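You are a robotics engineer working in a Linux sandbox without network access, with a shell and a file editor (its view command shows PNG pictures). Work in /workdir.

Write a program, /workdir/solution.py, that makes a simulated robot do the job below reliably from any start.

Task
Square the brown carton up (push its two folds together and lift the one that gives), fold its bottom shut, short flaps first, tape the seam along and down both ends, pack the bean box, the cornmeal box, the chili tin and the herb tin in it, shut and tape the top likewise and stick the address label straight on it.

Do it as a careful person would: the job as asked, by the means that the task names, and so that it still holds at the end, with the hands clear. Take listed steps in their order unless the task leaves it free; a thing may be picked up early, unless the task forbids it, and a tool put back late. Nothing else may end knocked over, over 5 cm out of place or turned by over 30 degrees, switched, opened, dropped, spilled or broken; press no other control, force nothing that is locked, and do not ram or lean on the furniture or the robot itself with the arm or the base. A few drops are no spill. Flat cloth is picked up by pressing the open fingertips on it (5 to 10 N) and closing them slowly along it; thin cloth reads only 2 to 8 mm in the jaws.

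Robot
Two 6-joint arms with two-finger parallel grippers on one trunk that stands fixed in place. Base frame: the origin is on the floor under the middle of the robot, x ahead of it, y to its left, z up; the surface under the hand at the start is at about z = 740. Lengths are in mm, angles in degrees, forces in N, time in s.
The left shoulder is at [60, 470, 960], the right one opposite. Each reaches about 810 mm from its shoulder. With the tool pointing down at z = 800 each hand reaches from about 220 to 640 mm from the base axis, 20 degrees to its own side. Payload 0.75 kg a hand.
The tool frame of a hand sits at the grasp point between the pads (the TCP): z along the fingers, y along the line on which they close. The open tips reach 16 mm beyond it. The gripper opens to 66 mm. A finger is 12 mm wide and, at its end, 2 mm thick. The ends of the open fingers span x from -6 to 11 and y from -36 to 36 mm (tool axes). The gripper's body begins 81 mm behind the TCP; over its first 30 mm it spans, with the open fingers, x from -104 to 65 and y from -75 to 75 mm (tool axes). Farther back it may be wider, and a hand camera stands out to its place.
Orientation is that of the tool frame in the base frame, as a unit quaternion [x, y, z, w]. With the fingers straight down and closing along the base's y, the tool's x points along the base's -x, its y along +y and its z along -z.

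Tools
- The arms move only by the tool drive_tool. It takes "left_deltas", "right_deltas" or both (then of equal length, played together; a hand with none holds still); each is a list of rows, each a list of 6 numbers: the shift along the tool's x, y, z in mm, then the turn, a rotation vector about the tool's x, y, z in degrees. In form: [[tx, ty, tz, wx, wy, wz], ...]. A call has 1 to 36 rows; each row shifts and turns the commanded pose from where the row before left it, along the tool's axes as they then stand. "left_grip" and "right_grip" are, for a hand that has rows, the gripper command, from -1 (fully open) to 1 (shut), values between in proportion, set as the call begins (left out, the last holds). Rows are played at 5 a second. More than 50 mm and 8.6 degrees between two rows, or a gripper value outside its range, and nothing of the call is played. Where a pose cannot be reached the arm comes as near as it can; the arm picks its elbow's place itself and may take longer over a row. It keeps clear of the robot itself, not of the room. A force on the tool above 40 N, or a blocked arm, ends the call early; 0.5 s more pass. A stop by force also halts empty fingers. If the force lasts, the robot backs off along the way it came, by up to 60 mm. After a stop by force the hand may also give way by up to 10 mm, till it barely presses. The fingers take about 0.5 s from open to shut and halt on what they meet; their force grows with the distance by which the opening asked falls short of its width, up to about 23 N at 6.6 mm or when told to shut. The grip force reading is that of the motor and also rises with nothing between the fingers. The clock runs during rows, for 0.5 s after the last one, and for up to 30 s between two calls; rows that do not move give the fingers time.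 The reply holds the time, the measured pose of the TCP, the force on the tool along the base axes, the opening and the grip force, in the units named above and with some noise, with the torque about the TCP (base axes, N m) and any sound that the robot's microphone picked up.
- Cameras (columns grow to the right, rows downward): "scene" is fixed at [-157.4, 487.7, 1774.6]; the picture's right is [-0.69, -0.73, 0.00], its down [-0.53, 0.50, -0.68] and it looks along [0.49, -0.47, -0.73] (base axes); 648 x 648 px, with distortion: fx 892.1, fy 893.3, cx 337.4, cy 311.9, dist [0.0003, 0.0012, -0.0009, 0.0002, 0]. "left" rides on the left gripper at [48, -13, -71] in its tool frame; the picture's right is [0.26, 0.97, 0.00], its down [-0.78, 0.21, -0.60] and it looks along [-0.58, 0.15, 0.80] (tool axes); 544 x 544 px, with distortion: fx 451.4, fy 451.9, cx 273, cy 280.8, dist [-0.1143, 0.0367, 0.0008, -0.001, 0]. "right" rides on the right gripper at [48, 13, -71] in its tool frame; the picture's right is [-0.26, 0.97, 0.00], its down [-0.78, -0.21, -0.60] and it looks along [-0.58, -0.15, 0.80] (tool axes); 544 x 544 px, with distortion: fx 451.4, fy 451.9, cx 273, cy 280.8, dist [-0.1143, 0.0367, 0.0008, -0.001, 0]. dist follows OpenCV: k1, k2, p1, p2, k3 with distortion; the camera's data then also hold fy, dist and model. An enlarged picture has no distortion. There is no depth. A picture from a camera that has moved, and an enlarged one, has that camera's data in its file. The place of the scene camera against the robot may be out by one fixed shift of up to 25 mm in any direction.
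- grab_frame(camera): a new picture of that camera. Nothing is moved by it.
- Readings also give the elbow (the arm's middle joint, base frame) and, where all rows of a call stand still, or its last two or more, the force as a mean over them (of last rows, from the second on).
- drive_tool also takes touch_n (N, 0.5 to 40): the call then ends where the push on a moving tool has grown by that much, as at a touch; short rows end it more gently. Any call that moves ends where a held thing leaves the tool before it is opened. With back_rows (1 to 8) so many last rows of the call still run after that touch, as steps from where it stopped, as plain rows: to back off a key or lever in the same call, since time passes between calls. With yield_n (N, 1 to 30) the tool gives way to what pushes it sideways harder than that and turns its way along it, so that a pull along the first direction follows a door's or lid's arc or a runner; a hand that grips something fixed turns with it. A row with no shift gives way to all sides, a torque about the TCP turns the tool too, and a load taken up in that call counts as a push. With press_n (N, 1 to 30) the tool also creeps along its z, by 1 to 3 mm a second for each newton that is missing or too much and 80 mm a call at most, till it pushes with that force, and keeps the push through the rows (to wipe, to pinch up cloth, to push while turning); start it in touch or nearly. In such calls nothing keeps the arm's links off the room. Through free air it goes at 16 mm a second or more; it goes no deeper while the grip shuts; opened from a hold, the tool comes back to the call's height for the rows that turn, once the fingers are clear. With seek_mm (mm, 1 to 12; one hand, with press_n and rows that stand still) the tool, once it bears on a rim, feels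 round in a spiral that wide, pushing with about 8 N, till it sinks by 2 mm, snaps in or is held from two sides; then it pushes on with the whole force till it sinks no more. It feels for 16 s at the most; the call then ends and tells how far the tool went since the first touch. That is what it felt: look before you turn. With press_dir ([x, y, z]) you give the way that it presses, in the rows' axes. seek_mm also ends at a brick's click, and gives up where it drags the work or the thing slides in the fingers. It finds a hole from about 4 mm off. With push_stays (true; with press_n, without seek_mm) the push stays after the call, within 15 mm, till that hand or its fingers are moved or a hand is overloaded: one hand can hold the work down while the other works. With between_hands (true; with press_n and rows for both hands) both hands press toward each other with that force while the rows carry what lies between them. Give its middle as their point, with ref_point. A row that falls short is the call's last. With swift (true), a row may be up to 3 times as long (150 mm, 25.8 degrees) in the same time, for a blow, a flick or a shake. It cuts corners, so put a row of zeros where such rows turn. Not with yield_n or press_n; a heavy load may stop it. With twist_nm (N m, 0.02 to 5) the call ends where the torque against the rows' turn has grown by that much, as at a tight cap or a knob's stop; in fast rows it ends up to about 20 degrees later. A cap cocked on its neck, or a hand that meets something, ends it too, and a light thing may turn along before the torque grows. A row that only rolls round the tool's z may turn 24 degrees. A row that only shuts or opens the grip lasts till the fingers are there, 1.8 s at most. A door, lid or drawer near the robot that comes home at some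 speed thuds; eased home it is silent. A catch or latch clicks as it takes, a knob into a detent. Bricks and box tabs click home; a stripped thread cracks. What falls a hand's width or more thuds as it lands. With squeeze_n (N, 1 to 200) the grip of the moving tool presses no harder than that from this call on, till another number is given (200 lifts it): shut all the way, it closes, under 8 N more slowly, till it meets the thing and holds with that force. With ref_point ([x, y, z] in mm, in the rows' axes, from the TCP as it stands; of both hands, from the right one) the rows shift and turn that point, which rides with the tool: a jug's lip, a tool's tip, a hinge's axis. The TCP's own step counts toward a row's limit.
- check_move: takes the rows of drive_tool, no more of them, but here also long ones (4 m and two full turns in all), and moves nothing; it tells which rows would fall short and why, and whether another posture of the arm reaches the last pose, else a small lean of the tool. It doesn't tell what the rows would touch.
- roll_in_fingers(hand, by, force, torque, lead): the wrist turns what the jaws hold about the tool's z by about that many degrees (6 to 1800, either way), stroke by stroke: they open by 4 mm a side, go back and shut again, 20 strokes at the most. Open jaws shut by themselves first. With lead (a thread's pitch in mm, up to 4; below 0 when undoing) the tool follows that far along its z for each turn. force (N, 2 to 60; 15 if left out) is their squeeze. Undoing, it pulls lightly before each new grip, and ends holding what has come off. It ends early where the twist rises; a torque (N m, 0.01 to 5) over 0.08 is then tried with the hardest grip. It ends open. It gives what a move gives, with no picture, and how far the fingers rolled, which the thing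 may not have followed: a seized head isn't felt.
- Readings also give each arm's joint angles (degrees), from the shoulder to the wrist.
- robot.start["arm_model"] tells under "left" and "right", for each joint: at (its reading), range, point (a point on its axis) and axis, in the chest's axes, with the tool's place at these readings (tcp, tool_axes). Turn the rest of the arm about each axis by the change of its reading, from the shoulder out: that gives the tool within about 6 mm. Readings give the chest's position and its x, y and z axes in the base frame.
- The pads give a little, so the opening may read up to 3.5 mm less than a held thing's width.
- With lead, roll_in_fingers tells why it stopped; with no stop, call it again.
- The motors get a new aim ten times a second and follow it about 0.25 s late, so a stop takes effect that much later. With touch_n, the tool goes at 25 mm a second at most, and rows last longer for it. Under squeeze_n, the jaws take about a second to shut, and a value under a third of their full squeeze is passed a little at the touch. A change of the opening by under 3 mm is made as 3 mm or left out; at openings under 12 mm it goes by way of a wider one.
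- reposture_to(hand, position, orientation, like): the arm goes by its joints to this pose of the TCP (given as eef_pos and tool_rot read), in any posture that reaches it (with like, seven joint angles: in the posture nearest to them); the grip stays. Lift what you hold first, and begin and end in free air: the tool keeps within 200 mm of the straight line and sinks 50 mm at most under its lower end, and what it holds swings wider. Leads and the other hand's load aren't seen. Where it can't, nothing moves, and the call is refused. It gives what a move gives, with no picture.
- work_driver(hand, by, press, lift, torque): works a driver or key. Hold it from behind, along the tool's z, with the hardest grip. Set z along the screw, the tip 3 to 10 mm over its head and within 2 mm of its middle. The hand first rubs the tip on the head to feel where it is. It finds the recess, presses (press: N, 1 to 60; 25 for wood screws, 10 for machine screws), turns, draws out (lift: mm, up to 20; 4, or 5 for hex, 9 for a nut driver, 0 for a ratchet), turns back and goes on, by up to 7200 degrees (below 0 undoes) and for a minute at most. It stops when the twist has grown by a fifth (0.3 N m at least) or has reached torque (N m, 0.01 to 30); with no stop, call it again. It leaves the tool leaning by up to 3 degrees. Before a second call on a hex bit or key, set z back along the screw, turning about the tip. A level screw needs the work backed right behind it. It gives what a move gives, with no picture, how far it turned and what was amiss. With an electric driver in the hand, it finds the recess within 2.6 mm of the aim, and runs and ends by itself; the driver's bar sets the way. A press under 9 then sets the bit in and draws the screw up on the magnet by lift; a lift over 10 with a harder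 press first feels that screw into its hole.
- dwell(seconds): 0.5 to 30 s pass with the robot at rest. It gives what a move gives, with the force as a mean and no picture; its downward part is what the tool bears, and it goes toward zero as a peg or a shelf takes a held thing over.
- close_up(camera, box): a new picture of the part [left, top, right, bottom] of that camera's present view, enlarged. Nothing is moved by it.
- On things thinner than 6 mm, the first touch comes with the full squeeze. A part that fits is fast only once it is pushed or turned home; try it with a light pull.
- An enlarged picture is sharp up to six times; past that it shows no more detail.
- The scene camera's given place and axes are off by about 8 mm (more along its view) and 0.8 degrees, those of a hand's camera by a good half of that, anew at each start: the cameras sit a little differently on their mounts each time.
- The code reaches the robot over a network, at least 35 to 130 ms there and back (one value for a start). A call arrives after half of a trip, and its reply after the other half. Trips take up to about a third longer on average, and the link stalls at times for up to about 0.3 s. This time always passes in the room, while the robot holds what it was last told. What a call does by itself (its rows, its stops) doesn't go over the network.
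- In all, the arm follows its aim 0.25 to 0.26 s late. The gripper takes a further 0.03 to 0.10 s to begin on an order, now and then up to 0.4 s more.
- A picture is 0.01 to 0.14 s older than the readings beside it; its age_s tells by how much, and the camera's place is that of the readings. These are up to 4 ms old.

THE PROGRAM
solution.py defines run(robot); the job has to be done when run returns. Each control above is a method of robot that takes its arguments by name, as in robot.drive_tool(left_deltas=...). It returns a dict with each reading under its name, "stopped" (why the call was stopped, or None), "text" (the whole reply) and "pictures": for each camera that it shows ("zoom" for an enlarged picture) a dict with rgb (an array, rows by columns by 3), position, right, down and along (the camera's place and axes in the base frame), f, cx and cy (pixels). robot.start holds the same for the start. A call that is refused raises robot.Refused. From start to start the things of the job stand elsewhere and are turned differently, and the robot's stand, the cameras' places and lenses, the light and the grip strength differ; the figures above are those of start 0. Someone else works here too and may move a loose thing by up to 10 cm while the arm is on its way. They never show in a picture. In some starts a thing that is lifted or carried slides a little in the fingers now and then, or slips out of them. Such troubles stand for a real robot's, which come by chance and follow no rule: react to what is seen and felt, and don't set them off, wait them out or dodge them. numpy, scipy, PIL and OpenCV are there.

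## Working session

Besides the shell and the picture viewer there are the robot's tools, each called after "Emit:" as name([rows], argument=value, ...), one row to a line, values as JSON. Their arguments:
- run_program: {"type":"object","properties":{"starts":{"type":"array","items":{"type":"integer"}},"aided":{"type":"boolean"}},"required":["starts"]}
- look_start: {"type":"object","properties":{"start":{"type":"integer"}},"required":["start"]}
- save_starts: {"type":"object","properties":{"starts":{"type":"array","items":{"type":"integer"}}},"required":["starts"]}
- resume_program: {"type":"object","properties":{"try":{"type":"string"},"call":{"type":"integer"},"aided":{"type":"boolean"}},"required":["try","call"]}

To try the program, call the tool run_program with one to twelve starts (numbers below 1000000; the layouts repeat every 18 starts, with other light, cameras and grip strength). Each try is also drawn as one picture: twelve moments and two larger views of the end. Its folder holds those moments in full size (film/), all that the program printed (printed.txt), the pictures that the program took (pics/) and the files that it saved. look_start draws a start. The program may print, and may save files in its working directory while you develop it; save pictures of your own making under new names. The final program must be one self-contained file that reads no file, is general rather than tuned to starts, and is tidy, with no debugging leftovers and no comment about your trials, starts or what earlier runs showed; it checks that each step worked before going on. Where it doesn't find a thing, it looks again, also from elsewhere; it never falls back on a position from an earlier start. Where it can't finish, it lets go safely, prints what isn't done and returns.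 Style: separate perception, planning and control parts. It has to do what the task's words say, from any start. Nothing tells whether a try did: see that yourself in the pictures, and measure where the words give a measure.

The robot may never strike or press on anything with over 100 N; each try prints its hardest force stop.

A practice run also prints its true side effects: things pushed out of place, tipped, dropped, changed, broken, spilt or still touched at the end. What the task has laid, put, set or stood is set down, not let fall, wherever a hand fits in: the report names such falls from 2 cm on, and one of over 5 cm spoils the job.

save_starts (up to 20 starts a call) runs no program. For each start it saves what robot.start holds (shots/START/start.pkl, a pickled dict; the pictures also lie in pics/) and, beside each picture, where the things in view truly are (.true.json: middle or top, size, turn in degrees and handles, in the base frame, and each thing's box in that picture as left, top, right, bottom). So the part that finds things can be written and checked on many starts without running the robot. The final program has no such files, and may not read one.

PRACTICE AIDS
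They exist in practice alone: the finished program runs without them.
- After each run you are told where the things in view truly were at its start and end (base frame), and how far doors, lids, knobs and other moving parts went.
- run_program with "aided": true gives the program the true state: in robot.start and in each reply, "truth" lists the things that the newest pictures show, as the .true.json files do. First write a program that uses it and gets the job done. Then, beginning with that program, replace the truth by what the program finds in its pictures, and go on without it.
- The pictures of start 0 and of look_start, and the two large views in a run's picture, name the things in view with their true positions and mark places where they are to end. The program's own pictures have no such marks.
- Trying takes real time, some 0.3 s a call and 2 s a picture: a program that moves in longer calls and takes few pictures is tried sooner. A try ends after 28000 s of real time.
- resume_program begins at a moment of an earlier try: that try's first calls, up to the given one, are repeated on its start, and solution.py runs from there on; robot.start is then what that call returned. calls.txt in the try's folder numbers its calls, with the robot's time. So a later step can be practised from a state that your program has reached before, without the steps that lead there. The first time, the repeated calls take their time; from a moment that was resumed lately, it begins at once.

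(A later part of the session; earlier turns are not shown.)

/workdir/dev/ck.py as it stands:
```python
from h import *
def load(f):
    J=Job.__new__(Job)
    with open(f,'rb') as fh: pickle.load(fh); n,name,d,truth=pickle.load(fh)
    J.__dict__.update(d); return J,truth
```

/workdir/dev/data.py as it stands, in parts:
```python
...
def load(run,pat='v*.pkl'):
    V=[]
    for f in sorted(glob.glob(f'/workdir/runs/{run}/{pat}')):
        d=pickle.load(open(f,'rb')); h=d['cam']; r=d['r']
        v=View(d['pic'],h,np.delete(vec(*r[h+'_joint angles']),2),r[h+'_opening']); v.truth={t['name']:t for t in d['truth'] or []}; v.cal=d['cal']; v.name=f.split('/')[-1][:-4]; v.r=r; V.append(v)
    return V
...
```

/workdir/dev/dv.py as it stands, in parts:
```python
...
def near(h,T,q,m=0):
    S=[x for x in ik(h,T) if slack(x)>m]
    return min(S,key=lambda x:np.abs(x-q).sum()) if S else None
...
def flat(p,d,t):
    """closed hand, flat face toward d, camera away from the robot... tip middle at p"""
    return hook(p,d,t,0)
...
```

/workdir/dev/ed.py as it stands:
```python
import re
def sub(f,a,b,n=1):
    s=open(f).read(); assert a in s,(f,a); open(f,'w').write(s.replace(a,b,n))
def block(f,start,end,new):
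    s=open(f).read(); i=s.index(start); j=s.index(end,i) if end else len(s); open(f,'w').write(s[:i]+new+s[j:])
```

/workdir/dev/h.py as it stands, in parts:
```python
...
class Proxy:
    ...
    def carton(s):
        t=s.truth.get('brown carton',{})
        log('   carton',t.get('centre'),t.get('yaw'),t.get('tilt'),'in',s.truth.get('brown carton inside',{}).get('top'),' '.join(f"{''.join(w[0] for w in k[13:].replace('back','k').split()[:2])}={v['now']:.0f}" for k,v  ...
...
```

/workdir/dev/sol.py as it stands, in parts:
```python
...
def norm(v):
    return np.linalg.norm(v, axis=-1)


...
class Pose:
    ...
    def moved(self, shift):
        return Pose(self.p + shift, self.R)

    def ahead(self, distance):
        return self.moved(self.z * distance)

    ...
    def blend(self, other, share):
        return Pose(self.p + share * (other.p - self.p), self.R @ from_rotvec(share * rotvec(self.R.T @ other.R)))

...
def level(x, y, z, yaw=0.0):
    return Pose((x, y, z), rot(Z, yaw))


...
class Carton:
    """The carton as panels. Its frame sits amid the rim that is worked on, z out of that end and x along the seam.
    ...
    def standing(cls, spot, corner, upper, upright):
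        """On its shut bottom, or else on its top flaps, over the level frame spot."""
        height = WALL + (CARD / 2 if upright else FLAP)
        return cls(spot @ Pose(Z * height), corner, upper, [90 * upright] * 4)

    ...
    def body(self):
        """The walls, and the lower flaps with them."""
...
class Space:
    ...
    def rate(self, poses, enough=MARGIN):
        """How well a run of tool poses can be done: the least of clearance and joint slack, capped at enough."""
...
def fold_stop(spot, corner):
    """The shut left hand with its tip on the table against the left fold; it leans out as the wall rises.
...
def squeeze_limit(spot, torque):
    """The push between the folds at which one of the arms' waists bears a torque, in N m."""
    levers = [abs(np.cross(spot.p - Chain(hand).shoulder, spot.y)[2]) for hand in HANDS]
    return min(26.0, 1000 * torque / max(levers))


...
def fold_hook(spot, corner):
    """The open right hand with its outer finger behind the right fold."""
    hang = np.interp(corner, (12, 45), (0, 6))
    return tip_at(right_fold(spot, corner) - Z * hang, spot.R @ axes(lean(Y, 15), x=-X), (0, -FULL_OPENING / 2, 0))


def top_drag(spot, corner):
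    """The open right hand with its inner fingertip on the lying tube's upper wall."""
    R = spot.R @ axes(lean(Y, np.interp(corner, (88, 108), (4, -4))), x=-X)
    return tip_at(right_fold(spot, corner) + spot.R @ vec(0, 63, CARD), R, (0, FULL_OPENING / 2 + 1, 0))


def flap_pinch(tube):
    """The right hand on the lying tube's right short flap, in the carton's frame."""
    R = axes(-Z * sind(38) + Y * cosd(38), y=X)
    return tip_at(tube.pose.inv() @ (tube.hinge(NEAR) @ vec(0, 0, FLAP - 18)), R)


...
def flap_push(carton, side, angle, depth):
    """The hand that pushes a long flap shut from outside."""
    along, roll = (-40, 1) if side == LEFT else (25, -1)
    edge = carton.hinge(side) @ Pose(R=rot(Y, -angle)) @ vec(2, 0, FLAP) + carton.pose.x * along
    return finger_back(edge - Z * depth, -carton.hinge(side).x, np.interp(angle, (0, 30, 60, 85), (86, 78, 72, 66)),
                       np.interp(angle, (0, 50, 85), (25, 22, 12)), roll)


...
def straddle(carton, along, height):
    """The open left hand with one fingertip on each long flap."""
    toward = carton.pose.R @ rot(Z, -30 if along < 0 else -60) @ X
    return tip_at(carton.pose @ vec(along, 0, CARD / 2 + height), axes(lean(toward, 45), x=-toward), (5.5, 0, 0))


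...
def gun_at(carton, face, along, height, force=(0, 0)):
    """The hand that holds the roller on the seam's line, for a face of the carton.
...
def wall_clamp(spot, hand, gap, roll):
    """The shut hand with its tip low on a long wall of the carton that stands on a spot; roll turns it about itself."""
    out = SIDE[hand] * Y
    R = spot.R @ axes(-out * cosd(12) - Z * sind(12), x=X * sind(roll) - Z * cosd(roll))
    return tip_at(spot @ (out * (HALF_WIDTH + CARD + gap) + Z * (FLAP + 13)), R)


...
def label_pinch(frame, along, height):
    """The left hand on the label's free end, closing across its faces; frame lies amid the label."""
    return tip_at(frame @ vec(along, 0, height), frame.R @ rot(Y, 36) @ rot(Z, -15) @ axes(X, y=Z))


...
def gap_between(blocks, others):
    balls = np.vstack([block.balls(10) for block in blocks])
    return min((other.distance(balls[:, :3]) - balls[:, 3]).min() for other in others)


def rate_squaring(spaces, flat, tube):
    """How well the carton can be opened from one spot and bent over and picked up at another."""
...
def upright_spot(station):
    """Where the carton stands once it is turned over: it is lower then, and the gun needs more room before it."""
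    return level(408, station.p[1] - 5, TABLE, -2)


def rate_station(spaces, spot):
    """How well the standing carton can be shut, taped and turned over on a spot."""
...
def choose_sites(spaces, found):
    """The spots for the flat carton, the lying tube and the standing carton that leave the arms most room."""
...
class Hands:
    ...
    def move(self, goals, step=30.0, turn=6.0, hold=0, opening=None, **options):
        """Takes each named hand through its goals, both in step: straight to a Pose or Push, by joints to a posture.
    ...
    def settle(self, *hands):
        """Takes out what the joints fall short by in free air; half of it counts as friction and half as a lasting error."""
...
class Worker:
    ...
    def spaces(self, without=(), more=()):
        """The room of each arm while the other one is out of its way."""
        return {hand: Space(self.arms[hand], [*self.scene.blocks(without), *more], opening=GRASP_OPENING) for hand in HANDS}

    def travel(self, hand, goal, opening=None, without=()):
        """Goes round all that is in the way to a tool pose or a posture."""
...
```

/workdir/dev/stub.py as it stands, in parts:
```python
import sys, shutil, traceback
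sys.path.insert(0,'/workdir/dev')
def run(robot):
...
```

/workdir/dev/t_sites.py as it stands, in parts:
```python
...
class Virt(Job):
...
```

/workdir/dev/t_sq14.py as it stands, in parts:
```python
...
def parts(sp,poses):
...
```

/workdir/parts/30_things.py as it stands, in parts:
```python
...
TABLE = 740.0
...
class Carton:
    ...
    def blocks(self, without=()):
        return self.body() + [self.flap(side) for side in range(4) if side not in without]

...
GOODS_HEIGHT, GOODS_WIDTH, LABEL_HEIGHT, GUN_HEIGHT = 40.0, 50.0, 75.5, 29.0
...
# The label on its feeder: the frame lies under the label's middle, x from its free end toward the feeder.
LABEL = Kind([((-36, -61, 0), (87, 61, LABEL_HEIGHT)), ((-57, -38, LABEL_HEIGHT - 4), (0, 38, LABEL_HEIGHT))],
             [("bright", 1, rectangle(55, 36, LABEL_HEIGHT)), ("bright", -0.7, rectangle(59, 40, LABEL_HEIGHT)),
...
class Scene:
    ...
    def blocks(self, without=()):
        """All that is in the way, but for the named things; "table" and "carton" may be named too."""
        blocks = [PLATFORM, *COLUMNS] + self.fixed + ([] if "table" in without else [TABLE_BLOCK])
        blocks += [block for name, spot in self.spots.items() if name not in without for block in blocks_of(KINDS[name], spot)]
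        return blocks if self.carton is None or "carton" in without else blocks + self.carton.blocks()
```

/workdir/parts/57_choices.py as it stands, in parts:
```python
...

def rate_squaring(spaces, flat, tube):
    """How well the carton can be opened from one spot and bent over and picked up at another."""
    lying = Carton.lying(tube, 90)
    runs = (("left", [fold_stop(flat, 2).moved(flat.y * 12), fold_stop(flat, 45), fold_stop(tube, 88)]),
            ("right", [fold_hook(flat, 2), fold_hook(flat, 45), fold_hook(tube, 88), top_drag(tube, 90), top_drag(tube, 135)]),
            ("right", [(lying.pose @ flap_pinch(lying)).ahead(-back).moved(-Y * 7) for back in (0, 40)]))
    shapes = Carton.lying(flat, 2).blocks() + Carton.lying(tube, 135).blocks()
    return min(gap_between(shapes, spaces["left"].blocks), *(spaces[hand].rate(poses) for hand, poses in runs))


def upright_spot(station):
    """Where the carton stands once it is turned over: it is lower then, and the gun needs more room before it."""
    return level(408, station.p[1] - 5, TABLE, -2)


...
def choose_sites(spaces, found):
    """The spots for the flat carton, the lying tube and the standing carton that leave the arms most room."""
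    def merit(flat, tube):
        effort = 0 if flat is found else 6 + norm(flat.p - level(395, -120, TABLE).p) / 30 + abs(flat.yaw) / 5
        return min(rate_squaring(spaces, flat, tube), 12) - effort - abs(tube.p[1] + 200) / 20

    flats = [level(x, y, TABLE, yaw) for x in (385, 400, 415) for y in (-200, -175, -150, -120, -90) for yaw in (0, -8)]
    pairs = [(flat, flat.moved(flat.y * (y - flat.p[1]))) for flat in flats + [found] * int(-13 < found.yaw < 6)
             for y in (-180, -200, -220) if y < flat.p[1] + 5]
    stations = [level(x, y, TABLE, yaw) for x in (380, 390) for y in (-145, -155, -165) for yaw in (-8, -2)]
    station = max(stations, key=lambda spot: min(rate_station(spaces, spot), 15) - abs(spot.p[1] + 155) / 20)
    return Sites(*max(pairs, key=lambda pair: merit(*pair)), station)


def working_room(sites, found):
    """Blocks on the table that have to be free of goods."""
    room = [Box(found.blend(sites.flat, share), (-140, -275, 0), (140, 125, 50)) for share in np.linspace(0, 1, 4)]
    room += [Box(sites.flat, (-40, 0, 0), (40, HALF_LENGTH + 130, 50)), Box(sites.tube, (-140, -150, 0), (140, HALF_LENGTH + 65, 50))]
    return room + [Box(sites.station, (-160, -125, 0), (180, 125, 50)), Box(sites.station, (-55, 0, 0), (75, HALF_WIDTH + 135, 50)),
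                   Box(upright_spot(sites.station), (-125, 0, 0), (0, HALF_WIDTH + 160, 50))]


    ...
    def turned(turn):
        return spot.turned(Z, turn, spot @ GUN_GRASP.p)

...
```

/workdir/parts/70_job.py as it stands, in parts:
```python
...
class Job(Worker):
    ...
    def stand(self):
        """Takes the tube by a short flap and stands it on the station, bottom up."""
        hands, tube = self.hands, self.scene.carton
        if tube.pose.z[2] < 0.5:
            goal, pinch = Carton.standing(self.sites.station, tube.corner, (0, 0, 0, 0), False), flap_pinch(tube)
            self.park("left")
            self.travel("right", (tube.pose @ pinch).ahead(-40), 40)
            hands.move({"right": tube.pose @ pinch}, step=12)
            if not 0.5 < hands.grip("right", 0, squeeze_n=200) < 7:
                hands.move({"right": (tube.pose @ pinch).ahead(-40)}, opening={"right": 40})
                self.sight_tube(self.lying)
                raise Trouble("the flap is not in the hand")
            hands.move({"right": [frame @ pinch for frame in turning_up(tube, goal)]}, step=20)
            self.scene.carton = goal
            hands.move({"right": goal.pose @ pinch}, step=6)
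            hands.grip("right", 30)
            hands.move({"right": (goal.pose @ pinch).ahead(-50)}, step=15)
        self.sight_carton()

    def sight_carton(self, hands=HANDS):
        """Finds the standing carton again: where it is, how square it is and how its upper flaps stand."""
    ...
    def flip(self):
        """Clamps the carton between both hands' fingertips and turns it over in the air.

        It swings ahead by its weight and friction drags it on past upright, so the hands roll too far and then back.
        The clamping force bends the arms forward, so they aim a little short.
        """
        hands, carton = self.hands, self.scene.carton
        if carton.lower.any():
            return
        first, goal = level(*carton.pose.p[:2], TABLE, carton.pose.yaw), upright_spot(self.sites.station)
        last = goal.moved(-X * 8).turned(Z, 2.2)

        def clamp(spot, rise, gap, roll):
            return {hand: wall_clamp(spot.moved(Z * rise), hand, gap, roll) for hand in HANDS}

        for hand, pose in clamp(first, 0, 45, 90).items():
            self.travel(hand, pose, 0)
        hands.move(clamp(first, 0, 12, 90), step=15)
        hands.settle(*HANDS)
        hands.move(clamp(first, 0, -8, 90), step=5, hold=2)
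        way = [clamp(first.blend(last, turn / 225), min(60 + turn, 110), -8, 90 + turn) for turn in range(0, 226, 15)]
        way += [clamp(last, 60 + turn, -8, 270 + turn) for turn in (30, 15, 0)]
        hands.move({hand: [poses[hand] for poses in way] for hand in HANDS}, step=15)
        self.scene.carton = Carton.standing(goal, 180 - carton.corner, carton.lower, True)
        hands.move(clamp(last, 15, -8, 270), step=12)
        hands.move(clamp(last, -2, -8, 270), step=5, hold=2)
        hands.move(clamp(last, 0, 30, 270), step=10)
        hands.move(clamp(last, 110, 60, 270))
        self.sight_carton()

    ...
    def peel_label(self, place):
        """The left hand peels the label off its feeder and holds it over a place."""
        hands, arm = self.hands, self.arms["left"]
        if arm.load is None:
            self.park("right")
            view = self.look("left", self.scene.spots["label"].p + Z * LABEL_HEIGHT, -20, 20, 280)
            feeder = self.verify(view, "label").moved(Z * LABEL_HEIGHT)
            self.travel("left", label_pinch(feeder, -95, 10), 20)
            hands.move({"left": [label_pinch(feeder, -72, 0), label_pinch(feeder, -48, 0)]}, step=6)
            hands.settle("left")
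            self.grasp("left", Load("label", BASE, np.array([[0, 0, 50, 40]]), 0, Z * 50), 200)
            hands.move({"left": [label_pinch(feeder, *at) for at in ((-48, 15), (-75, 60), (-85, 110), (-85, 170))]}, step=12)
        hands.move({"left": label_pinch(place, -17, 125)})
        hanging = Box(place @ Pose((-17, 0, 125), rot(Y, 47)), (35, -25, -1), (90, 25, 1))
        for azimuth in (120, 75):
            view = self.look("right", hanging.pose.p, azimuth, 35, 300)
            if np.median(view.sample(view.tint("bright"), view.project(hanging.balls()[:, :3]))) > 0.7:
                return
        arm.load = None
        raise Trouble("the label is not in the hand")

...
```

View /workdir/pics/a.jpg

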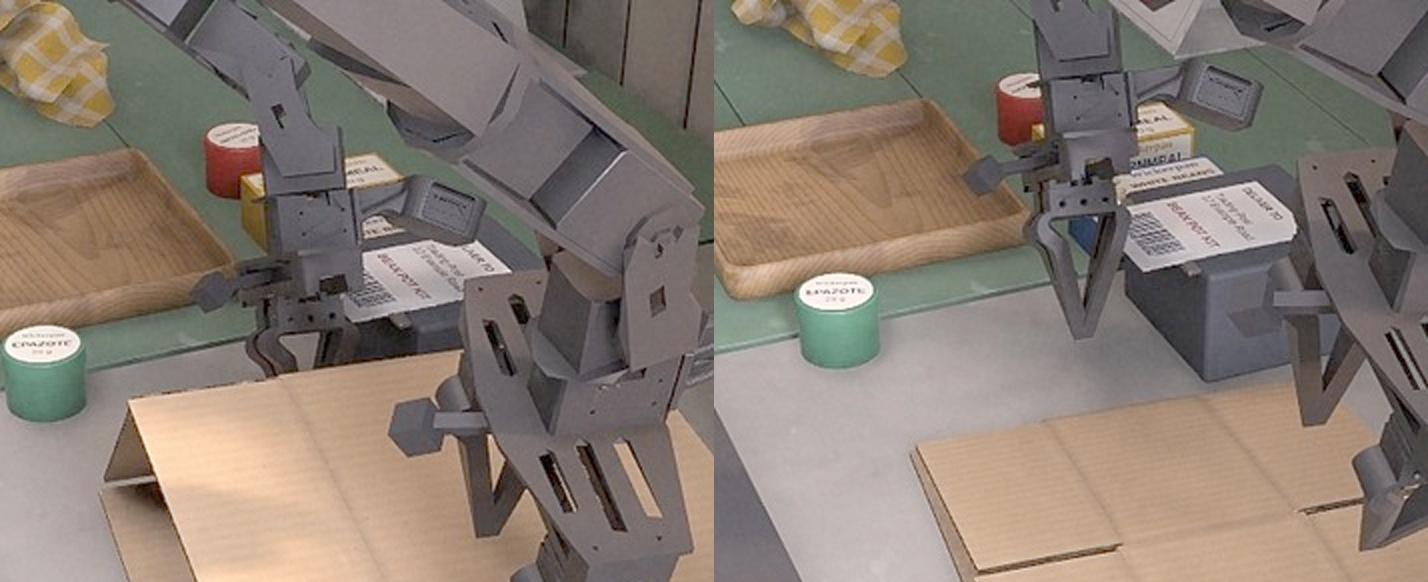

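```bash
cd /workdir && cat > dev/t_st.py <<'EOF'
from t_sq14 import *
J=Virt(pickle.load(open(f'/tmp/scene{sys.argv[1]}.pkl','rb'))); S=J.spaces([*GOODS,'flat carton','table'])
for x,y,yaw in eval(sys.argv[2]):
    spot=level(x,y,TABLE,yaw); upright = upright_spot(spot)
    top, bottom = Carton.standing(upright, 90, (0,) * 4, True), Carton.standing(spot, 90, (0,) * 4, False)
    turn = (spot, 12, 90), (spot, 0, 90), (spot.moved(Z * 110), 0, 180), (upright, 0, 270), (upright, 12, 270)
    print(x,y,yaw,round(rate_station(S,spot)),'gap',round(gap_between(top.body(), S["left"].blocks)))
    for h in HANDS: print('  clamp',h[0],parts(S[h],[wall_clamp(place, h, gap, roll) for place, gap, roll in turn]))
    for c in (bottom,top):
        print('  L strad/push',parts(S['left'],[straddle(c,-55,0),straddle(c,5,0)]+[flap_push(c,LEFT,a,0) for a in (0,40,85)]))
        print('  R push/gun',parts(S['right'],[flap_push(c,RIGHT,a,0) for a in (0,40,85)]+[gun_at(c,*p).pose for p in ((FAR, 140, -48), (FAR, 140, 40), (TOP, -110, 15))]))
EOF
./py dev/t_st.py 48 "[(390,-165,-8),(380,-180,-8),(380,-195,-8)]"; ./py dev/t_st.py 50 "[(380,-155,-2),(380,-180,-8),(370,-195,-8)]"
```

```text
390 -165 -8 8 gap 102
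  clamp l 8(b4k45)s14j1e78 11(b4k45)s13j1e75 40(b4k43)s26j1e77 12(b4k46)s14j1e77 10(b4k45)s15j1e79
  clamp r 61(b7k9)s34j1e132 61(b7k9)s34j1e132 95(b7k43)s44j2e134 37(b7k9)s31j1e120 37(b7k9)s31j1e121
  L strad/push 125(b0k41)s22j1e50 166(b1k2)s18j1e42 128(b4k40)s33j1e82 147(b4k40)s27j1e69 132(b4k40)s21j1e61
  R push/gun 156(b2k5)s48j4e126 161(b2k5)s56j2e122 162(b2k4)s48j1e119 173(b2k2)s40j1e67 173(b2k2)s28j1e48 177(b2k6)s28j2e122
  L strad/push 77(b0k41)s10j1e40 145(b4k41)s10j1e41 73(b4k40)s25j1e83 102(b4k9)s20j1e69 90(b4k9)s13j1e59
  R push/gun 104(b7k9)s40j1e117 135(b7k9)s42j1e114 135(b7k9)s38j1e112 119(b3k40)s28j1e60 163(b3k40)s26j1e46 141(b2k7)s33j2e131
380 -180 -8 8 gap 102
  clamp l 12(b4k45)s14j1e77 12(b4k46)s13j1e74 41(b4k43)s26j1e76 13(b4k46)s12j1e73 12(b4k46)s13j1e76
  clamp r 57(b0k43)s34j1e134 58(b0k43)s34j1e134 93(b7k43)s42j2e136 36(b7k9)s31j1e120 34(b7k46)s31j1e120
  L strad/push 121(b0k41)s18j1e43 169(b1k2)s15j1e36 136(b4k40)s32j1e80 158(b4k40)s26j1e66 145(b4k40)s20j1e58
  R push/gun 151(b2k5)s47j4e129 156(b2k5)s53j2e125 157(b2k5)s49j1e123 174(b2k2)s43j1e71 175(b2k2)s35j1e55 169(b2k43)s30j2e124
  L strad/push 77(b0k41)s3j1e26 151(b0k2)s4j1e29 85(b4k40)s23j1e80 104(b4k9)s17j1e65 95(b4k9)s10j1e53
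  R push/gun 103(b7k9)s40j1e117 129(b7k9)s42j1e115 126(b7k9)s38j1e113 119(b3k40)s28j1e61 163(b3k40)s28j1e48 137(b2k7)s36j2e133
380 -195 -8 -1000 gap 102
  clamp l 12(b4k46)s12j1e73 14(b4k46)s11j1e70 46(b4k43)s24j1e72 17(b4k46)s10j1e69 13(b4k46)s12j1e72
  clamp r 54(b6k9)s34j1e134 58(b0k43)s34j1e134 87(b7k43)s42j2e136 33(b7k46)s31j1e120 30(b7k46)s31j1e120
  L strad/push unreach
  R push/gun 151(b2k5)s45j4e129 156(b2k5)s53j2e125 157(b2k5)s51j2e124 175(b2k2)s43j1e72 175(b2k2)s36j1e56 160(b2k43)s32j2e126
  L strad/push unreach
  R push/gun 103(b7k9)s40j1e117 125(b7k9)s42j1e116 119(b7k9)s39j1e114 119(b3k40)s29j1e62 163(b3k40)s29j1e49 134(b2k7)s39j2e134
380 -155 -2 6 gap 62
  clamp l 6(b5k41)s20j1e90 6(b5k41)s19j1e88 62(b5k43)s32j1e89 12(b5k39)s15j1e79 12(b5k39)s16j1e81
  clamp r 78(b0k43)s33j1e128 79(b0k43)s33j1e127 150(b2k5)s49j2e129 109(b7k9)s31j1e120 99(b7k9)s31j1e121
  L strad/push 119(b0k41)s21j1e48 159(b4k31)s23j1e51 147(b5k40)s38j1e92 152(b5k40)s31j1e78 132(b5k40)s26j1e70
  R push/gun 165(b2k4)s46j4e122 166(b2k4)s55j1e118 165(b2k4)s51j1e116 166(b3k40)s36j1e60 171(b2k2)s19j1e39 177(b2k6)s35j2e122
  L strad/push 77(b0k41)s13j1e47 99(b4k31)s13j1e47 74(b5k40)s26j1e86 86(b5k40)s21j1e72 69(b4k43)s15j1e63
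  R push/gun 164(b7k9)s40j1e116 169(b3k43)s41j1e114 140(b4k11)s38j1e111 105(b3k40)s27j1e58 148(b3k40)s24j1e44 144(b2k6)s32j2e130
380 -180 -8 3 gap 87
  clamp l 3(b5k41)s14j1e77 8(b4k41)s13j1e74 48(b5k43)s26j1e76 13(b4k43)s12j1e73 12(b5k39)s13j1e76
  clamp r 57(b0k43)s34j1e134 58(b0k43)s34j1e134 134(b2k6)s42j2e136 88(b7k9)s31j1e120 78(b7k9)s31j1e120
  L strad/push 121(b0k41)s18j1e43 169(b1k2)s15j1e36 140(b5k40)s32j1e80 152(b5k40)s26j1e66 136(b5k40)s20j1e58
  R push/gun 151(b2k5)s47j4e129 156(b2k5)s53j2e125 157(b2k5)s49j1e123 173(b3k40)s43j1e71 175(b2k2)s35j1e55 169(b2k43)s30j2e124
  L strad/push 77(b0k41)s3j1e26 119(b4k31)s4j1e29 80(b5k40)s23j1e80 99(b4k43)s17j1e65 81(b4k43)s10j1e53
  R push/gun 147(b7k9)s40j1e117 169(b3k43)s42j1e115 153(b3k43)s38j1e113 104(b3k40)s28j1e61 148(b3k40)s28j1e48 137(b2k7)s36j2e133
370 -195 -8 -1000 gap 90
  clamp l 12(b5k41)s13j1e75 17(b4k41)s12j1e73 53(b5k43)s25j1e75 13(b4k43)s10j1e69 13(b4k43)s12j1e72
  clamp r 47(b0k43)s35j1e136 49(b0k43)s35j1e136 127(b2k6)s40j2e138 76(b7k9)s31j1e120 67(b7k9)s31j1e120
  L strad/push 117(b0k41)s13j1e33 169(b0k30)s6j1e26 149(b5k40)s31j1e79 162(b1k2)s25j1e63 149(b0k31)s18j1e54
  R push/gun 146(b2k5)s45j4e131 151(b2k5)s51j2e127 152(b2k5)s51j2e126 176(b2k2)s45j1e76 176(b2k2)s40j1e60 154(b2k43)s31j2e127
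  L strad/push unreach
  R push/gun 138(b7k9)s40j1e117 169(b3k43)s42j1e116 153(b3k43)s39j1e114 104(b3k40)s29j1e62 148(b3k40)s29j1e49 134(b2k7)s39j2e134
```

```bash
cd /workdir && cat > dev/t_all.py <<'EOF'
from t_sites import *
for s in (sys.argv[1:] or "36 37 20 39 40 5 24 43 8 45 46 11 48 13 50 33 34 53".split()):
    J=Virt(pickle.load(open(f'/tmp/scene{s}.pkl','rb'))); S=J.spaces([*GOODS,'flat carton','table']); t=time.time()
    si=choose_sites(S,J.scene.spots['flat carton'])
    print(int(s)%18,[(v.p[:2].round().astype(int).tolist(),round(v.yaw)) for v in si],np.round(rate_squaring(S,si.flat,si.tube)),round(rate_station(S,si.station)),round(squeeze_limit(si.flat,7.6)),round(time.time()-t,1))
EOF
./py dev/t_all.py > /tmp/sites_before.txt; cat /tmp/sites_before.txt
```

```text
0 [([419, -158], 0), ([419, -200], 0), ([380, -155], -8)] 22.0 21 21 0.9
1 [([400, -120], 0), ([400, -200], 0), ([380, -155], -8)] 20.0 20 22 0.9
2 [([368, -158], -1), ([367, -200], -1), ([380, -155], -8)] 17.0 18 24 0.9
3 [([385, -90], 0), ([385, -200], 0), ([380, -155], -8)] 14.0 20 23 0.9
4 [([400, -120], 0), ([400, -200], 0), ([380, -155], -8)] 20.0 15 22 0.9
5 [([385, -150], 0), ([385, -220], 0), ([380, -155], -8)] 10.0 13 23 0.9
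6 [([348, -165], -2), ([347, -200], -2), ([380, -165], -8)] 14.0 4 25 0.9
7 [([400, -120], 0), ([400, -200], 0), ([380, -155], -8)] 20.0 22 22 0.9
8 [([400, -120], 0), ([400, -200], 0), ([380, -155], -8)] 20.0 22 22 0.9
9 [([385, -120], 0), ([385, -200], 0), ([380, -155], -8)] 11.0 15 23 0.9
10 [([369, -156], 0), ([369, -200], 0), ([380, -155], -8)] 17.0 17 25 0.9
11 [([374, -108], 0), ([374, -200], 0), ([380, -155], -8)] 17.0 22 24 0.9
12 [([400, -175], -8), ([397, -200], -8), ([390, -165], -8)] 12.0 8 18 0.9
13 [([368, -58], -1), ([366, -200], -1), ([380, -145], -8)] 17.0 16 24 0.9
14 [([385, -120], -8), ([371, -219], -8), ([380, -155], -2)] 1.0 6 19 0.9
15 [([400, -90], 0), ([400, -200], 0), ([380, -155], -8)] 20.0 22 22 0.9
16 [([400, -120], 0), ([400, -200], 0), ([380, -155], -8)] 16.0 13 22 0.9
17 [([400, -120], 0), ([400, -200], 0), ([380, -155], -8)] 16.0 13 22 0.9
```

```bash
cd /workdir && cat > /tmp/e2.py <<'EOF'
import sys; sys.path.insert(0,'/workdir/dev')
from ed import *
f='parts/30_things.py'
sub(f,"((-57, -38, LABEL_HEIGHT - 4), (0, 38, LABEL_HEIGHT))]","((-70, -50, 60), (0, 50, LABEL_HEIGHT))]")
f='parts/57_choices.py'
block(f,'def rate_squaring','def upright_spot','''def rate_squaring(spaces, flat, tube):
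    """How well each part of the work goes if the carton is opened on one spot and bent over and picked up at another."""
    lying = Carton.lying(tube, 90)
    runs = (("left", [fold_stop(flat, 2).moved(flat.y * 12), fold_stop(flat, 45)]),
            ("left", [fold_stop(flat.blend(tube, 0.5), 66), fold_stop(tube, 88)]),
            ("right", [fold_hook(flat, 2), fold_hook(flat, 45), fold_hook(tube, 88)]),
            ("right", [top_drag(tube, 90), top_drag(tube, 135)]),
            ("right", [(lying.pose @ flap_pinch(lying)).ahead(-back).moved(-Y * 7) for back in (0, 40)]))
    gaps = [gap_between(shape.blocks(), spaces["left"].blocks) for shape in (Carton.lying(flat, 2), Carton.lying(tube, 135))]
    return vec(*gaps, *(spaces[hand].rate(poses) for hand, poses in runs))


''')
sub(f,"return min(rate_squaring(spaces, flat, tube), 12) - effort","return np.minimum(rate_squaring(spaces, flat, tube), 12).sum() - effort")
sub(f,"for x in (385, 400, 415) for y in (-200, -175, -150, -120, -90) for yaw in (0, -8)]","for x in (370, 385, 400) for y in (-175, -150, -120, -90) for yaw in (0, -8)]")
sub(f,"for y in (-180, -200, -220) if","for y in (-200, -215, -230) if")
sub(f,'''def working_room(''','''def clamping_spot(spaces, spot):
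    """The spot near that of the standing carton on which both hands have room to clamp it low down."""
    def merit(near):
        ratings = [spaces[hand].rate([wall_clamp(near, hand, gap, 90) for gap in (0, 16)], 12) for hand in HANDS]
        return min(ratings) - norm(near.p - spot.p) / 8

    return max((spot.moved(vec(-x, -y, 0)) for x in (0, 15, 30) for y in (0, 15, 30, 45)), key=merit)


def working_room(''')
f='parts/70_job.py'
block(f,'''        first, goal = level(*carton''','''        way = [clamp(first.blend''','''        found, goal = level(*carton.pose.p[:2], TABLE, carton.pose.yaw), upright_spot(self.sites.station)
        first, last = clamping_spot(self.spaces(["carton"]), found), goal.moved(-X * 8).turned(Z, 2.2)

        def clamp(*stages):
            return {hand: [wall_clamp(spot.moved(Z * rise), hand, gap, roll) for spot, rise, gap, roll in stages]
                    for hand in HANDS}

        for hand, (pose,) in clamp((found, 75, 35, 90)).items():
            self.travel(hand, pose, 0)
        hands.move(clamp((found, 60, 16, 90)), step=15)
        hands.settle(*HANDS)
        if norm(first.p - found.p) > 1:
            hands.move(clamp((found, 60, -7, 90), (found, 68, -7, 90), (first, 68, -7, 90), (first, 60, -7, 90),
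                             (first, 60, 16, 90)), step=5)
            self.scene.carton = Carton.standing(first, carton.corner, carton.upper, False)
        hands.move(clamp((first, 0, 16, 90)), step=15)
        hands.settle(*HANDS)
        hands.move(clamp((first, 0, -8, 90)), step=5, hold=2)
''')
block(f,'''        way = [clamp(first.blend''','''        self.sight_carton()

    def bend_longs''','''        hands.move(clamp(*((first.blend(last, turn / 225), min(60 + turn, 110), -8, 90 + turn) for turn in range(0, 226, 15)),
                         *((last, 60 + turn, -8, 270 + turn) for turn in (30, 15, 0))), step=15)
        self.scene.carton = Carton.standing(goal, 180 - carton.corner, carton.lower, True)
        hands.move(clamp((last, 15, -8, 270)), step=12)
        hands.move(clamp((last, -2, -8, 270)), step=5, hold=2)
        hands.move(clamp((last, 0, 18, 270)), step=10)
        hands.move(clamp((last, 60, 22, 270), (last, 110, 60, 270)))
''')
sub(f,"label_pinch(feeder, -95, 10), 20)","label_pinch(feeder, -82, 10), 20)")
sub(f,"[label_pinch(feeder, -72, 0), label_pinch","[label_pinch(feeder, -70, 0), label_pinch")
EOF
./py /tmp/e2.py && ./build && ./py dev/t_all.py; cat > dev/t_cl.py <<'EOF'
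from t_sq14 import *
import ck,glob
for f in sorted(glob.glob('runs/10[48]_start*/ck_*07flip.pkl')):
    J,t=ck.load(f); c=J.scene.carton; found=level(*c.pose.p[:2],TABLE,c.pose.yaw); S=J.spaces(['carton']); g=clamping_spot(S,found); last=upright_spot(J.sites.station).moved(-X*8).turned(Z,2.2)
    print(f[5:16],J.sites.station.p[:2],found.p[:2],round(found.yaw),(g.p-found.p)[:2],parts(S['left'],[wall_clamp(s,'left',gp,r) for s,gp,r in ((found,16,90),(g,16,90),(found.moved(Z*60),16,90),(last,18,270))]))
EOF
./py dev/t_cl.py
```

```text
0 [([419, -158], 0), ([419, -200], 0), ([380, -155], -8)] [56. 69. 22. 22. 22. 22. 22.] 21 21 0.9
1 [([400, -120], 0), ([400, -200], 0), ([380, -155], -8)] [88. 68. 22. 22. 22. 22. 20.] 20 22 0.9
2 [([368, -158], -1), ([367, -200], -1), ([380, -165], -8)] [53. 54. 22. 22. 22. 22. 17.] 14 24 0.9
3 [([385, -90], 0), ([385, -200], 0), ([380, -155], -8)] [27. 65. 22. 22. 14. 22. 17.] 20 23 0.9
4 [([400, -120], 0), ([400, -200], 0), ([380, -165], -8)] [60. 40. 16. 20. 22. 22. 20.] 15 22 0.9
5 [([370, -120], 0), ([370, -230], 0), ([380, -155], -8)] [17. 20. 22. 13. 22. 22. 14.] 13 25 0.9
6 [([348, -165], -2), ([347, -200], -2), ([380, -165], -8)] [28. 32. 22. 22. 16. 22. 14.] 4 25 0.9
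7 [([400, -120], 0), ([400, -200], 0), ([380, -155], -8)] [85. 68. 22. 22. 22. 22. 20.] 22 22 0.9
8 [([400, -120], 0), ([400, -200], 0), ([380, -155], -8)] [35. 88. 22. 22. 22. 22. 20.] 22 22 0.9
9 [([370, -120], 0), ([370, -215], 0), ([380, -155], -8)] [26. 18. 22. 20. 22. 22. 17.] 13 25 0.9
10 [([369, -156], 0), ([369, -200], 0), ([380, -165], -8)] [56. 57. 22. 22. 22. 22. 17.] 14 25 0.9
11 [([374, -108], 0), ([374, -200], 0), ([380, -155], -8)] [57. 62. 22. 22. 22. 22. 17.] 19 24 1.0
12 [([400, -175], -8), ([397, -200], -8), ([390, -165], -8)] [12. 37. 12. 19. 22. 22. 17.] 8 18 0.9
13 [([368, -58], -1), ([366, -200], -1), ([380, -145], -8)] [53. 53. 22. 22. 22. 22. 17.] 16 24 0.9
14 [([370, -175], -8), ([362, -229], -8), ([380, -165], -8)] [24. 22. 14.  7. 22. 22. 14.] -2 19 0.9
15 [([400, -90], 0), ([400, -200], 0), ([380, -155], -8)] [62. 57. 22. 22. 22. 22. 20.] 22 22 0.9
16 [([370, -120], 0), ([370, -200], 0), ([380, -155], -8)] [47. 34. 22. 18. 22. 22. 17.] 13 25 0.9
17 [([385, -120], 0), ([385, -200], 0), ([380, -155], -8)] [42. 28. 15. 15. 22. 22. 17.] 13 23 0.9
104_start20 [ 380. -155.] [ 361.9 -153. ] -5 [0. 0.] 33(b10k9)s20j1e91 33(b10k9)s20j1e91 60(b10k34)s28j1e94 15(b9k43)s18j1e87
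104_start24 [ 380. -165.] [ 377.8 -152. ] -6 [0. 0.] 19(b5k34)s19j1e88 19(b5k34)s19j1e88 61(b5k34)s27j1e90 27(b9k43)s18j1e85
104_start27 [ 380. -155.] [ 366.1 -153.4] -6 [0. 0.] 29(b8k34)s19j1e89 29(b8k34)s19j1e89 66(b8k34)s28j1e91 19(b10k43)s19j1e87
104_start28 [ 380. -155.] [ 374.2 -146.9] -5 [0. 0.] 25(b10k9)s20j1e90 25(b10k9)s20j1e90 48(b10k34)s28j1e92 15(b9k43)s19j1e87
104_start32 [ 380. -155.] [ 381.8 -145. ] 1 [-15.   0.] 3(b10k41)s22j1e96 12(b10k41)s23j1e99 47(b10k30)s31j1e98 6(b10k19)s19j1e87
104_start33 [ 380. -155.] [ 360.4 -146.9] -3 [0. 0.] 33(b4k34)s22j1e95 33(b4k34)s22j1e95 93(b4k34)s30j1e97 29(b10k43)s19j1e87
104_start34 [ 380. -155.] [ 377.9 -155.1] -3 [0. 0.] 33(b4k34)s19j1e89 33(b4k34)s19j1e89 74(b10k41)s28j1e92 13(b10k43)s19j1e87
108_start36 [ 380. -155.] [ 369.1 -143.5] -5 [0. 0.] 33(b4k34)s20j1e92 33(b4k34)s20j1e92 77(b7k34)s29j1e94 20(b10k43)s18j1e87
108_start37 [ 380. -155.] [ 367.7 -140.7] -3 [0. 0.] 33(b4k34)s22j1e95 33(b4k34)s22j1e95 85(b10k41)s30j1e97 19(b10k43)s19j1e87
108_start39 [ 380. -155.] [ 363.7 -142.6] -4 [0. 0.] 33(b4k34)s22j1e95 33(b4k34)s22j1e95 93(b4k34)s30j1e97 33(b4k40)s19j1e87
108_start40 [ 380. -155.] [ 371.1 -143.4] -4 [0. 0.] 33(b4k34)s21j1e93 33(b4k34)s21j1e93 78(b10k41)s29j1e95 13(b10k43)s18j1e87
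108_start43 [ 380. -155.] [ 369.8 -144.9] -7 [0. 0.] 33(b4k34)s20j1e89 33(b4k34)s20j1e89 82(b5k34)s28j1e92 20(b10k43)s19j1e87
108_start45 [ 380. -155.] [ 373.7 -140.7] -6 [0. 0.] 25(b8k34)s20j1e90 25(b8k34)s20j1e90 64(b8k34)s28j1e92 18(b10k43)s19j1e87
108_start46 [ 380. -155.] [ 368.8 -146.8] -5 [0. 0.] 28(b10k9)s20j1e91 28(b10k9)s20j1e91 51(b10k34)s29j1e93 15(b9k43)s19j1e87
108_start48 [ 390. -165.] [ 383.2 -149.3] -6 [  0. -45.] -12(b9k34)s18j1e86 12(b9k46)s14j1e76 18(b9k34)s26j1e88 4(b9k40)s18j1e85
108_start50 [ 380. -155.] [ 384.1 -154.7] 2 [-15.   0.] 3(b10k41)s21j1e94 12(b10k41)s23j1e97 47(b10k30)s30j1e96 7(b10k19)s19j1e87
108_start53 [ 380. -155.] [ 362.1 -146. ] -2 [0. 0.] 33(b4k34)s22j1e97 33(b4k34)s22j1e97 78(b10k41)s31j1e99 13(b10k43)s18j1e87
```

```bash
cd /workdir && cat > /tmp/e3.py <<'EOF'
import sys; sys.path.insert(0,'/workdir/dev')
from ed import *
f='parts/57_choices.py'
sub(f,'''    turn = (spot, 12, 90), (spot, 0, 90), (spot.moved(Z * 110), 0, 180), (upright, 0, 270), (upright, 12, 270)
''','''    turn = (spot.moved(Z * 60), 14, 90), (spot.moved(Z * 110), 0, 180), (upright, 0, 270), (upright, 14, 270)
''')
sub(f,"for gap in (0, 16)]","for gap in (0, 14)]")
f='parts/70_job.py'
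sub(f,", 16, 90)",", 14, 90)",9)
sub(f,"(last, 0, 18, 270)","(last, 0, 14, 270)")
sub(f,"(last, 60, 22, 270)","(last, 60, 18, 270)")
EOF
./py /tmp/e3.py && ./build && ./py dev/t_all.py | cut -c1-120 | awk '{print $1,$8,$9,$10,$(NF-2)}' | tr '\n' ';'; echo; grep -vE "^  (at|roll|contr)" runs/108_start40/log.txt | awk '/07flip/{p=1} p' | cut -c1-170 | head -90
```

```text
0 ([380, -155], -8)] 20;1 ([380, -155], -8)] 19;2 ([380, -165], -8)] 14;3 ([380, -155], -8)] 19;4 ([380, -165], -8)] 15;5 ([380, -155], -8)] 13;6 ([380, -165], -8)] 4;7 ([380, -155], -8)] 22;8 ([380, -155], -8)] 22;9 ([380, -155], -8)] 13;10 ([380, -165], -8)] 13;11 ([380, -155], -8)] 19;12 ([380, -165], -8)] 9;13 ([380, -145], -8)] 14;14 ([380, -165], -8)] -3;15 ([380, -155], -8)] 21;16 ([380, -155], -8)] 13;17 ([380, -155], -8)] 13;
== CK 350 before 07flip t=677.4
   fit [ 405.  -158.2   -1.7   93.4   -0.7   14.4   -1.     0.2] +- [0.7 0.6 0.3 0.5 1.  1.8 1.  0.6] 0.74
   carton [404.0, -88.0, 792.0] -3.0 90 in [400.0, -165.0, 748.0] kb=90 kt=-0 kw=92 fb=90 ft=1 lb=90 lt=0 lw=88 rb=90 rt=0 rw=88
   est [ 405.  -158.2  842.8] yaw -1.7 corner 93.4 [-0.7 14.4 -1.   0.2]
== CK 371 before 08spread t=727.5
   fit [ 405.2 -155.8   -3.    91.1    0.9   16.5   -6.3  -30.5] +- [0.7 0.6 0.4 0.8 1.1 1.9 1.3 0.9] 0.65
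  RETRY 379 the long flaps did not stay spread ['spread:2169']
   carton [406.0, -87.0, 792.0] -4.0 90 in [401.0, -163.0, 748.0] kb=90 kt=-30 kw=92 fb=90 ft=-26 lb=90 lt=0 lw=88 rb=90 rt=0 rw=88
   est [ 405.2 -155.8  842.8] yaw -3.0 corner 91.1 [  0.9  16.5  -6.3 -30.5]
   fit [ 405.3 -156.1   -3.    91.3    1.    13.5   -5.7  -30.1] +- [ 0.8  0.6  0.4  0.8  1.2 12.   1.4  0.9] 0.68
   fit [ 403.4 -159.6   -3.4   91.9   -0.    18.1   -4.4  -32.8] +- [0.6 0.5 0.3 0.7 1.  1.7 1.1 0.9] 0.61
  RETRY 392 the long flaps did not stay spread ['spread:2169']
   carton [405.0, -91.0, 792.0] -4.0 90 in [399.0, -167.0, 748.0] kb=90 kt=-32 kw=92 fb=90 ft=-30 lb=90 lt=0 lw=88 rb=90 rt=0 rw=88
   est [ 403.4 -159.6  842.8] yaw -3.4 corner 91.9 [ -0.   18.1  -4.4 -32.8]
   fit [ 403.6 -160.1   -3.5   91.9    0.    15.1   -3.5  -31.6] +- [0.8 0.5 0.3 0.7 1.1 1.8 1.2 0.9] 0.69
   fit [ 403.4 -158.8   -4.    91.7    0.3   13.6   -5.8  -33.8] +- [0.8 0.6 0.4 0.8 1.2 1.9 1.4 1. ] 0.64
  RETRY 405 the long flaps did not stay spread ['spread:2169']
   carton [406.0, -90.0, 792.0] -5.0 90 in [399.0, -166.0, 748.0] kb=90 kt=-34 kw=92 fb=90 ft=-32 lb=90 lt=0 lw=88 rb=90 rt=0 rw=88
   est [ 403.4 -158.8  842.8] yaw -4.0 corner 91.7 [  0.3  13.6  -5.8 -33.8]
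   fit [ 403.5 -159.3   -3.9   91.5    0.3   17.2   -5.3  -33. ] +- [ 0.7  0.5  0.3  0.7  1.  11.7  1.3  0.9] 0.65
   fit [ 403.3 -157.7   -4.4   91.5    0.3   23.8   -5.4  -34.6] +- [0.7 0.5 0.4 0.8 1.1 7.5 1.3 1. ] 0.58
   fit [ 404.9 -157.9   -4.6   92.9    0.5   15.5   -0.4  -34.3] +- [0.6 0.4 0.3 0.5 0.9 1.3 0.8 0.8] 0.74
  RETRY 420 the long flaps did not stay spread ['spread:2169']
   carton [406.0, -89.0, 792.0] -6.0 90 in [399.0, -165.0, 748.0] kb=90 kt=-35 kw=92 fb=90 ft=-34 lb=90 lt=0 lw=88 rb=90 rt=0 rw=88
   est [ 404.9 -157.9  842.8] yaw -4.6 corner 92.9 [  0.5  15.5  -0.4 -34.3]
   fit [ 403.1 -157.3   -4.4   91.8   -0.1   10.3   -3.4  -35. ] +- [0.8 0.5 0.4 0.7 1.2 1.9 1.2 1. ] 0.66
   fit [ 403.2 -157.2   -5.2   91.7    0.4  -58.4   -5.9  -35. ] +- [ 0.6  0.5  0.4  0.7  1.  11.2  1.3  1. ] 0.73
   carton [407.0, -88.0, 792.0] -6.0 90 in [399.0, -164.0, 748.0] kb=90 kt=-35 kw=92 fb=90 ft=-35 lb=90 lt=0 lw=88 rb=90 rt=0 rw=88
   est [ 403.2 -157.2  842.8] yaw -5.2 corner 91.7 [  0.4 -58.4  -5.9 -35. ]
== CK 435 before 09pack_all t=851.4
   find blue [311.8 172.5 740. ] -0.5 score 1.36
   find blue [359.3 140.  740. ] 60.8 score 1.25
   find yellow [538.6 241.8 740. ] 0.3 score 1.32
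   find yellow [370.7 133.9 740. ] 59.9 score 1.19
   find red [471.8 115.3 740. ] 0.0 score 0.96
   find red [390. 110. 740.] 0.0 score 1.16
   find green [250.7  82.1 740. ] 0.0 score 1.32
   fit [ 404.2 -154.3   -5.    92.9    1.    13.7   -0.9  -34.6] +- [0.7 0.5 0.4 0.5 0.6 2.2 0.9 1.1] 0.71
   find blue [ 362.4 -118.2  747. ] -6.2 score 0.81
   find yellow [ 354.9 -188.6  747. ] -4.9 score 1.02
   find red [ 458.1 -129.3  747. ] -5.0 score 1.09
   find green [ 448.1 -200.   747. ] -5.0 score 0.25
   find green [ 447.8 -199.3  747. ] -5.0 score 0.24
   find green [ 458.1 -128.6  747. ] -5.0 score 0.23
   find green [685.  299.3 740. ] 0.0 score 0.16
   find green [705.  281.8 780. ] 0.0 score 0.16
   find green [275.7 255.  815.5] 0.0 score 0.2
   find green [528.2 337.5 740. ] 0.0 score 0.14
   find green [553.9 412.5 780. ] 0.0 score 0.19
   find green [597.1 329.6 815.5] 0.0 score 0.23
  RETRY 618 the herb tin is not to be seen ['pack_all:2217', 'seek:1717', 'seek:1555']
   carton [403.0, -92.0, 792.0] -3.0 90 in [400.0, -169.0, 748.0] kb=90 kt=-35 kw=92 fb=90 ft=-34 lb=90 lt=1 lw=88 rb=90 rt=0 rw=88
   est [ 404.2 -154.3  842.8] yaw -5.0 corner 92.9 [  1.   13.7  -0.9 -34.6]
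   fit [ 405.7 -161.8   -1.4   93.2    0.6   16.6   -0.2  -34.9] +- [ 0.7  0.6  0.3  0.6  0.8 12.   1.6  1. ] 0.69
   fit [ 405.6 -161.6   -1.3   93.3    0.5   15.1   -0.2  -34.7] +- [0.7 0.6 0.3 0.6 0.8 1.9 1.5 0.9] 0.69
   find blue [ 361.3 -127.3  747. ] -2.9 score 0.83
   find yellow [ 358.1 -199.1  747. ] -0.8 score 1.03
   find red [ 457.4 -132.3  747. ] -1.3 score 1.12
   find green [ 452.4 -204.1  747. ] -1.3 score 0.25
   find green [ 451.7 -204.1  747. ] -1.3 score 0.25
   find green [ 458.1 -132.3  747. ] -1.3 score 0.22
   find green [685.7 298.9 740. ] 0.0 score 0.16
   find green [459.3 346.1 780. ] 0.0 score 0.15
   find green [682.5 282.1 815.5] 0.0 score 0.15
   find green [525.  339.3 740. ] 0.0 score 0.13
   find green [553.9 412.1 780. ] 0.0 score 0.2
   find green [593.2 328.9 815.5] 0.0 score 0.21
  RETRY 697 the herb tin is not to be seen ['pack_all:2217', 'seek:1717', 'seek:1555']
   carton [384.0, -100.0, 792.0] 5.0 90 in [391.0, -176.0, 748.0] kb=90 kt=-35 kw=92 fb=90 ft=-35 lb=90 lt=-14 lw=88 rb=90 rt=0 rw=88
   est [ 405.6 -161.6  842.8] yaw -1.3 corner 93.3 [  0.5  15.1  -0.2 -34.7]
   fit [ 397.  -168.9    6.3   92.2    1.7   14.9  -13.7  -34.8] +- [ 0.8  0.6  0.4  0.6  0.7 12.   1.   0.9] 0.73
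   fit [ 397.  -168.5    6.3   92.4    1.8   14.9  -13.5  -34.6] +- [ 0.8  0.6  0.4  0.7  0.8 12.   1.   0.9] 0.69
   find blue [ 347.7 -140.3  747. ] 4.7 score 0.93
   find yellow [ 353.8 -211.7  747. ] 6.4 score 0.97
   find red [ 443.8 -132.8  747. ] 6.3 score 1.12
   find green [ 448.4 -204.2  747. ] 6.3 score 0.26
   find green [ 443.8 -132.8  747. ] 6.3 score 0.23
   find green [ 444.5 -132.8  747. ] 6.3 score 0.21
   find green [685.7 297.2 740. ] 0.0 score 0.16
   find green [460.  346.1 780. ] 0.0 score 0.16
   find green [630.  121.1 815.5] 0.0 score 0.2
   find green [530.  357.5 740. ] 0.0 score 0.13
   find green [552.5 411.4 780. ] 0.0 score 0.19
   find green [495.7 391.8 815.5] 0.0 score 0.23
  RETRY 775 the herb tin is not to be seen ['pack_all:2217', 'seek:1717', 'seek:1555']
   carton [386.0, -96.0, 792.0] 8.0 90 in [397.0, -172.0, 748.0] kb=90 kt=-35 kw=92 fb=90 ft=-35 lb=90 lt=-17 lw=88 rb=90 rt=0 rw=88
   est [ 397.  -168.5  842.8] yaw 6.3 corner 92.4 [  1.8  14.9 -13.5 -34.6]
   fit [ 403.6 -164.2    9.9   92.     1.7   17.6  -17.2  -34.6] +- [ 0.8  0.6  0.4  0.7  0.7 11.9  1.1  0.9] 0.7
   fit [ 403.8 -163.8    9.7   92.4    2.    17.6  -17.1  -34.7] +- [0.8 0.6 0.4 0.6 0.7 9.9 0.9 0.9] 0.73
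   find blue [ 352.  -138.8  747. ] 8.1 score 0.95
```

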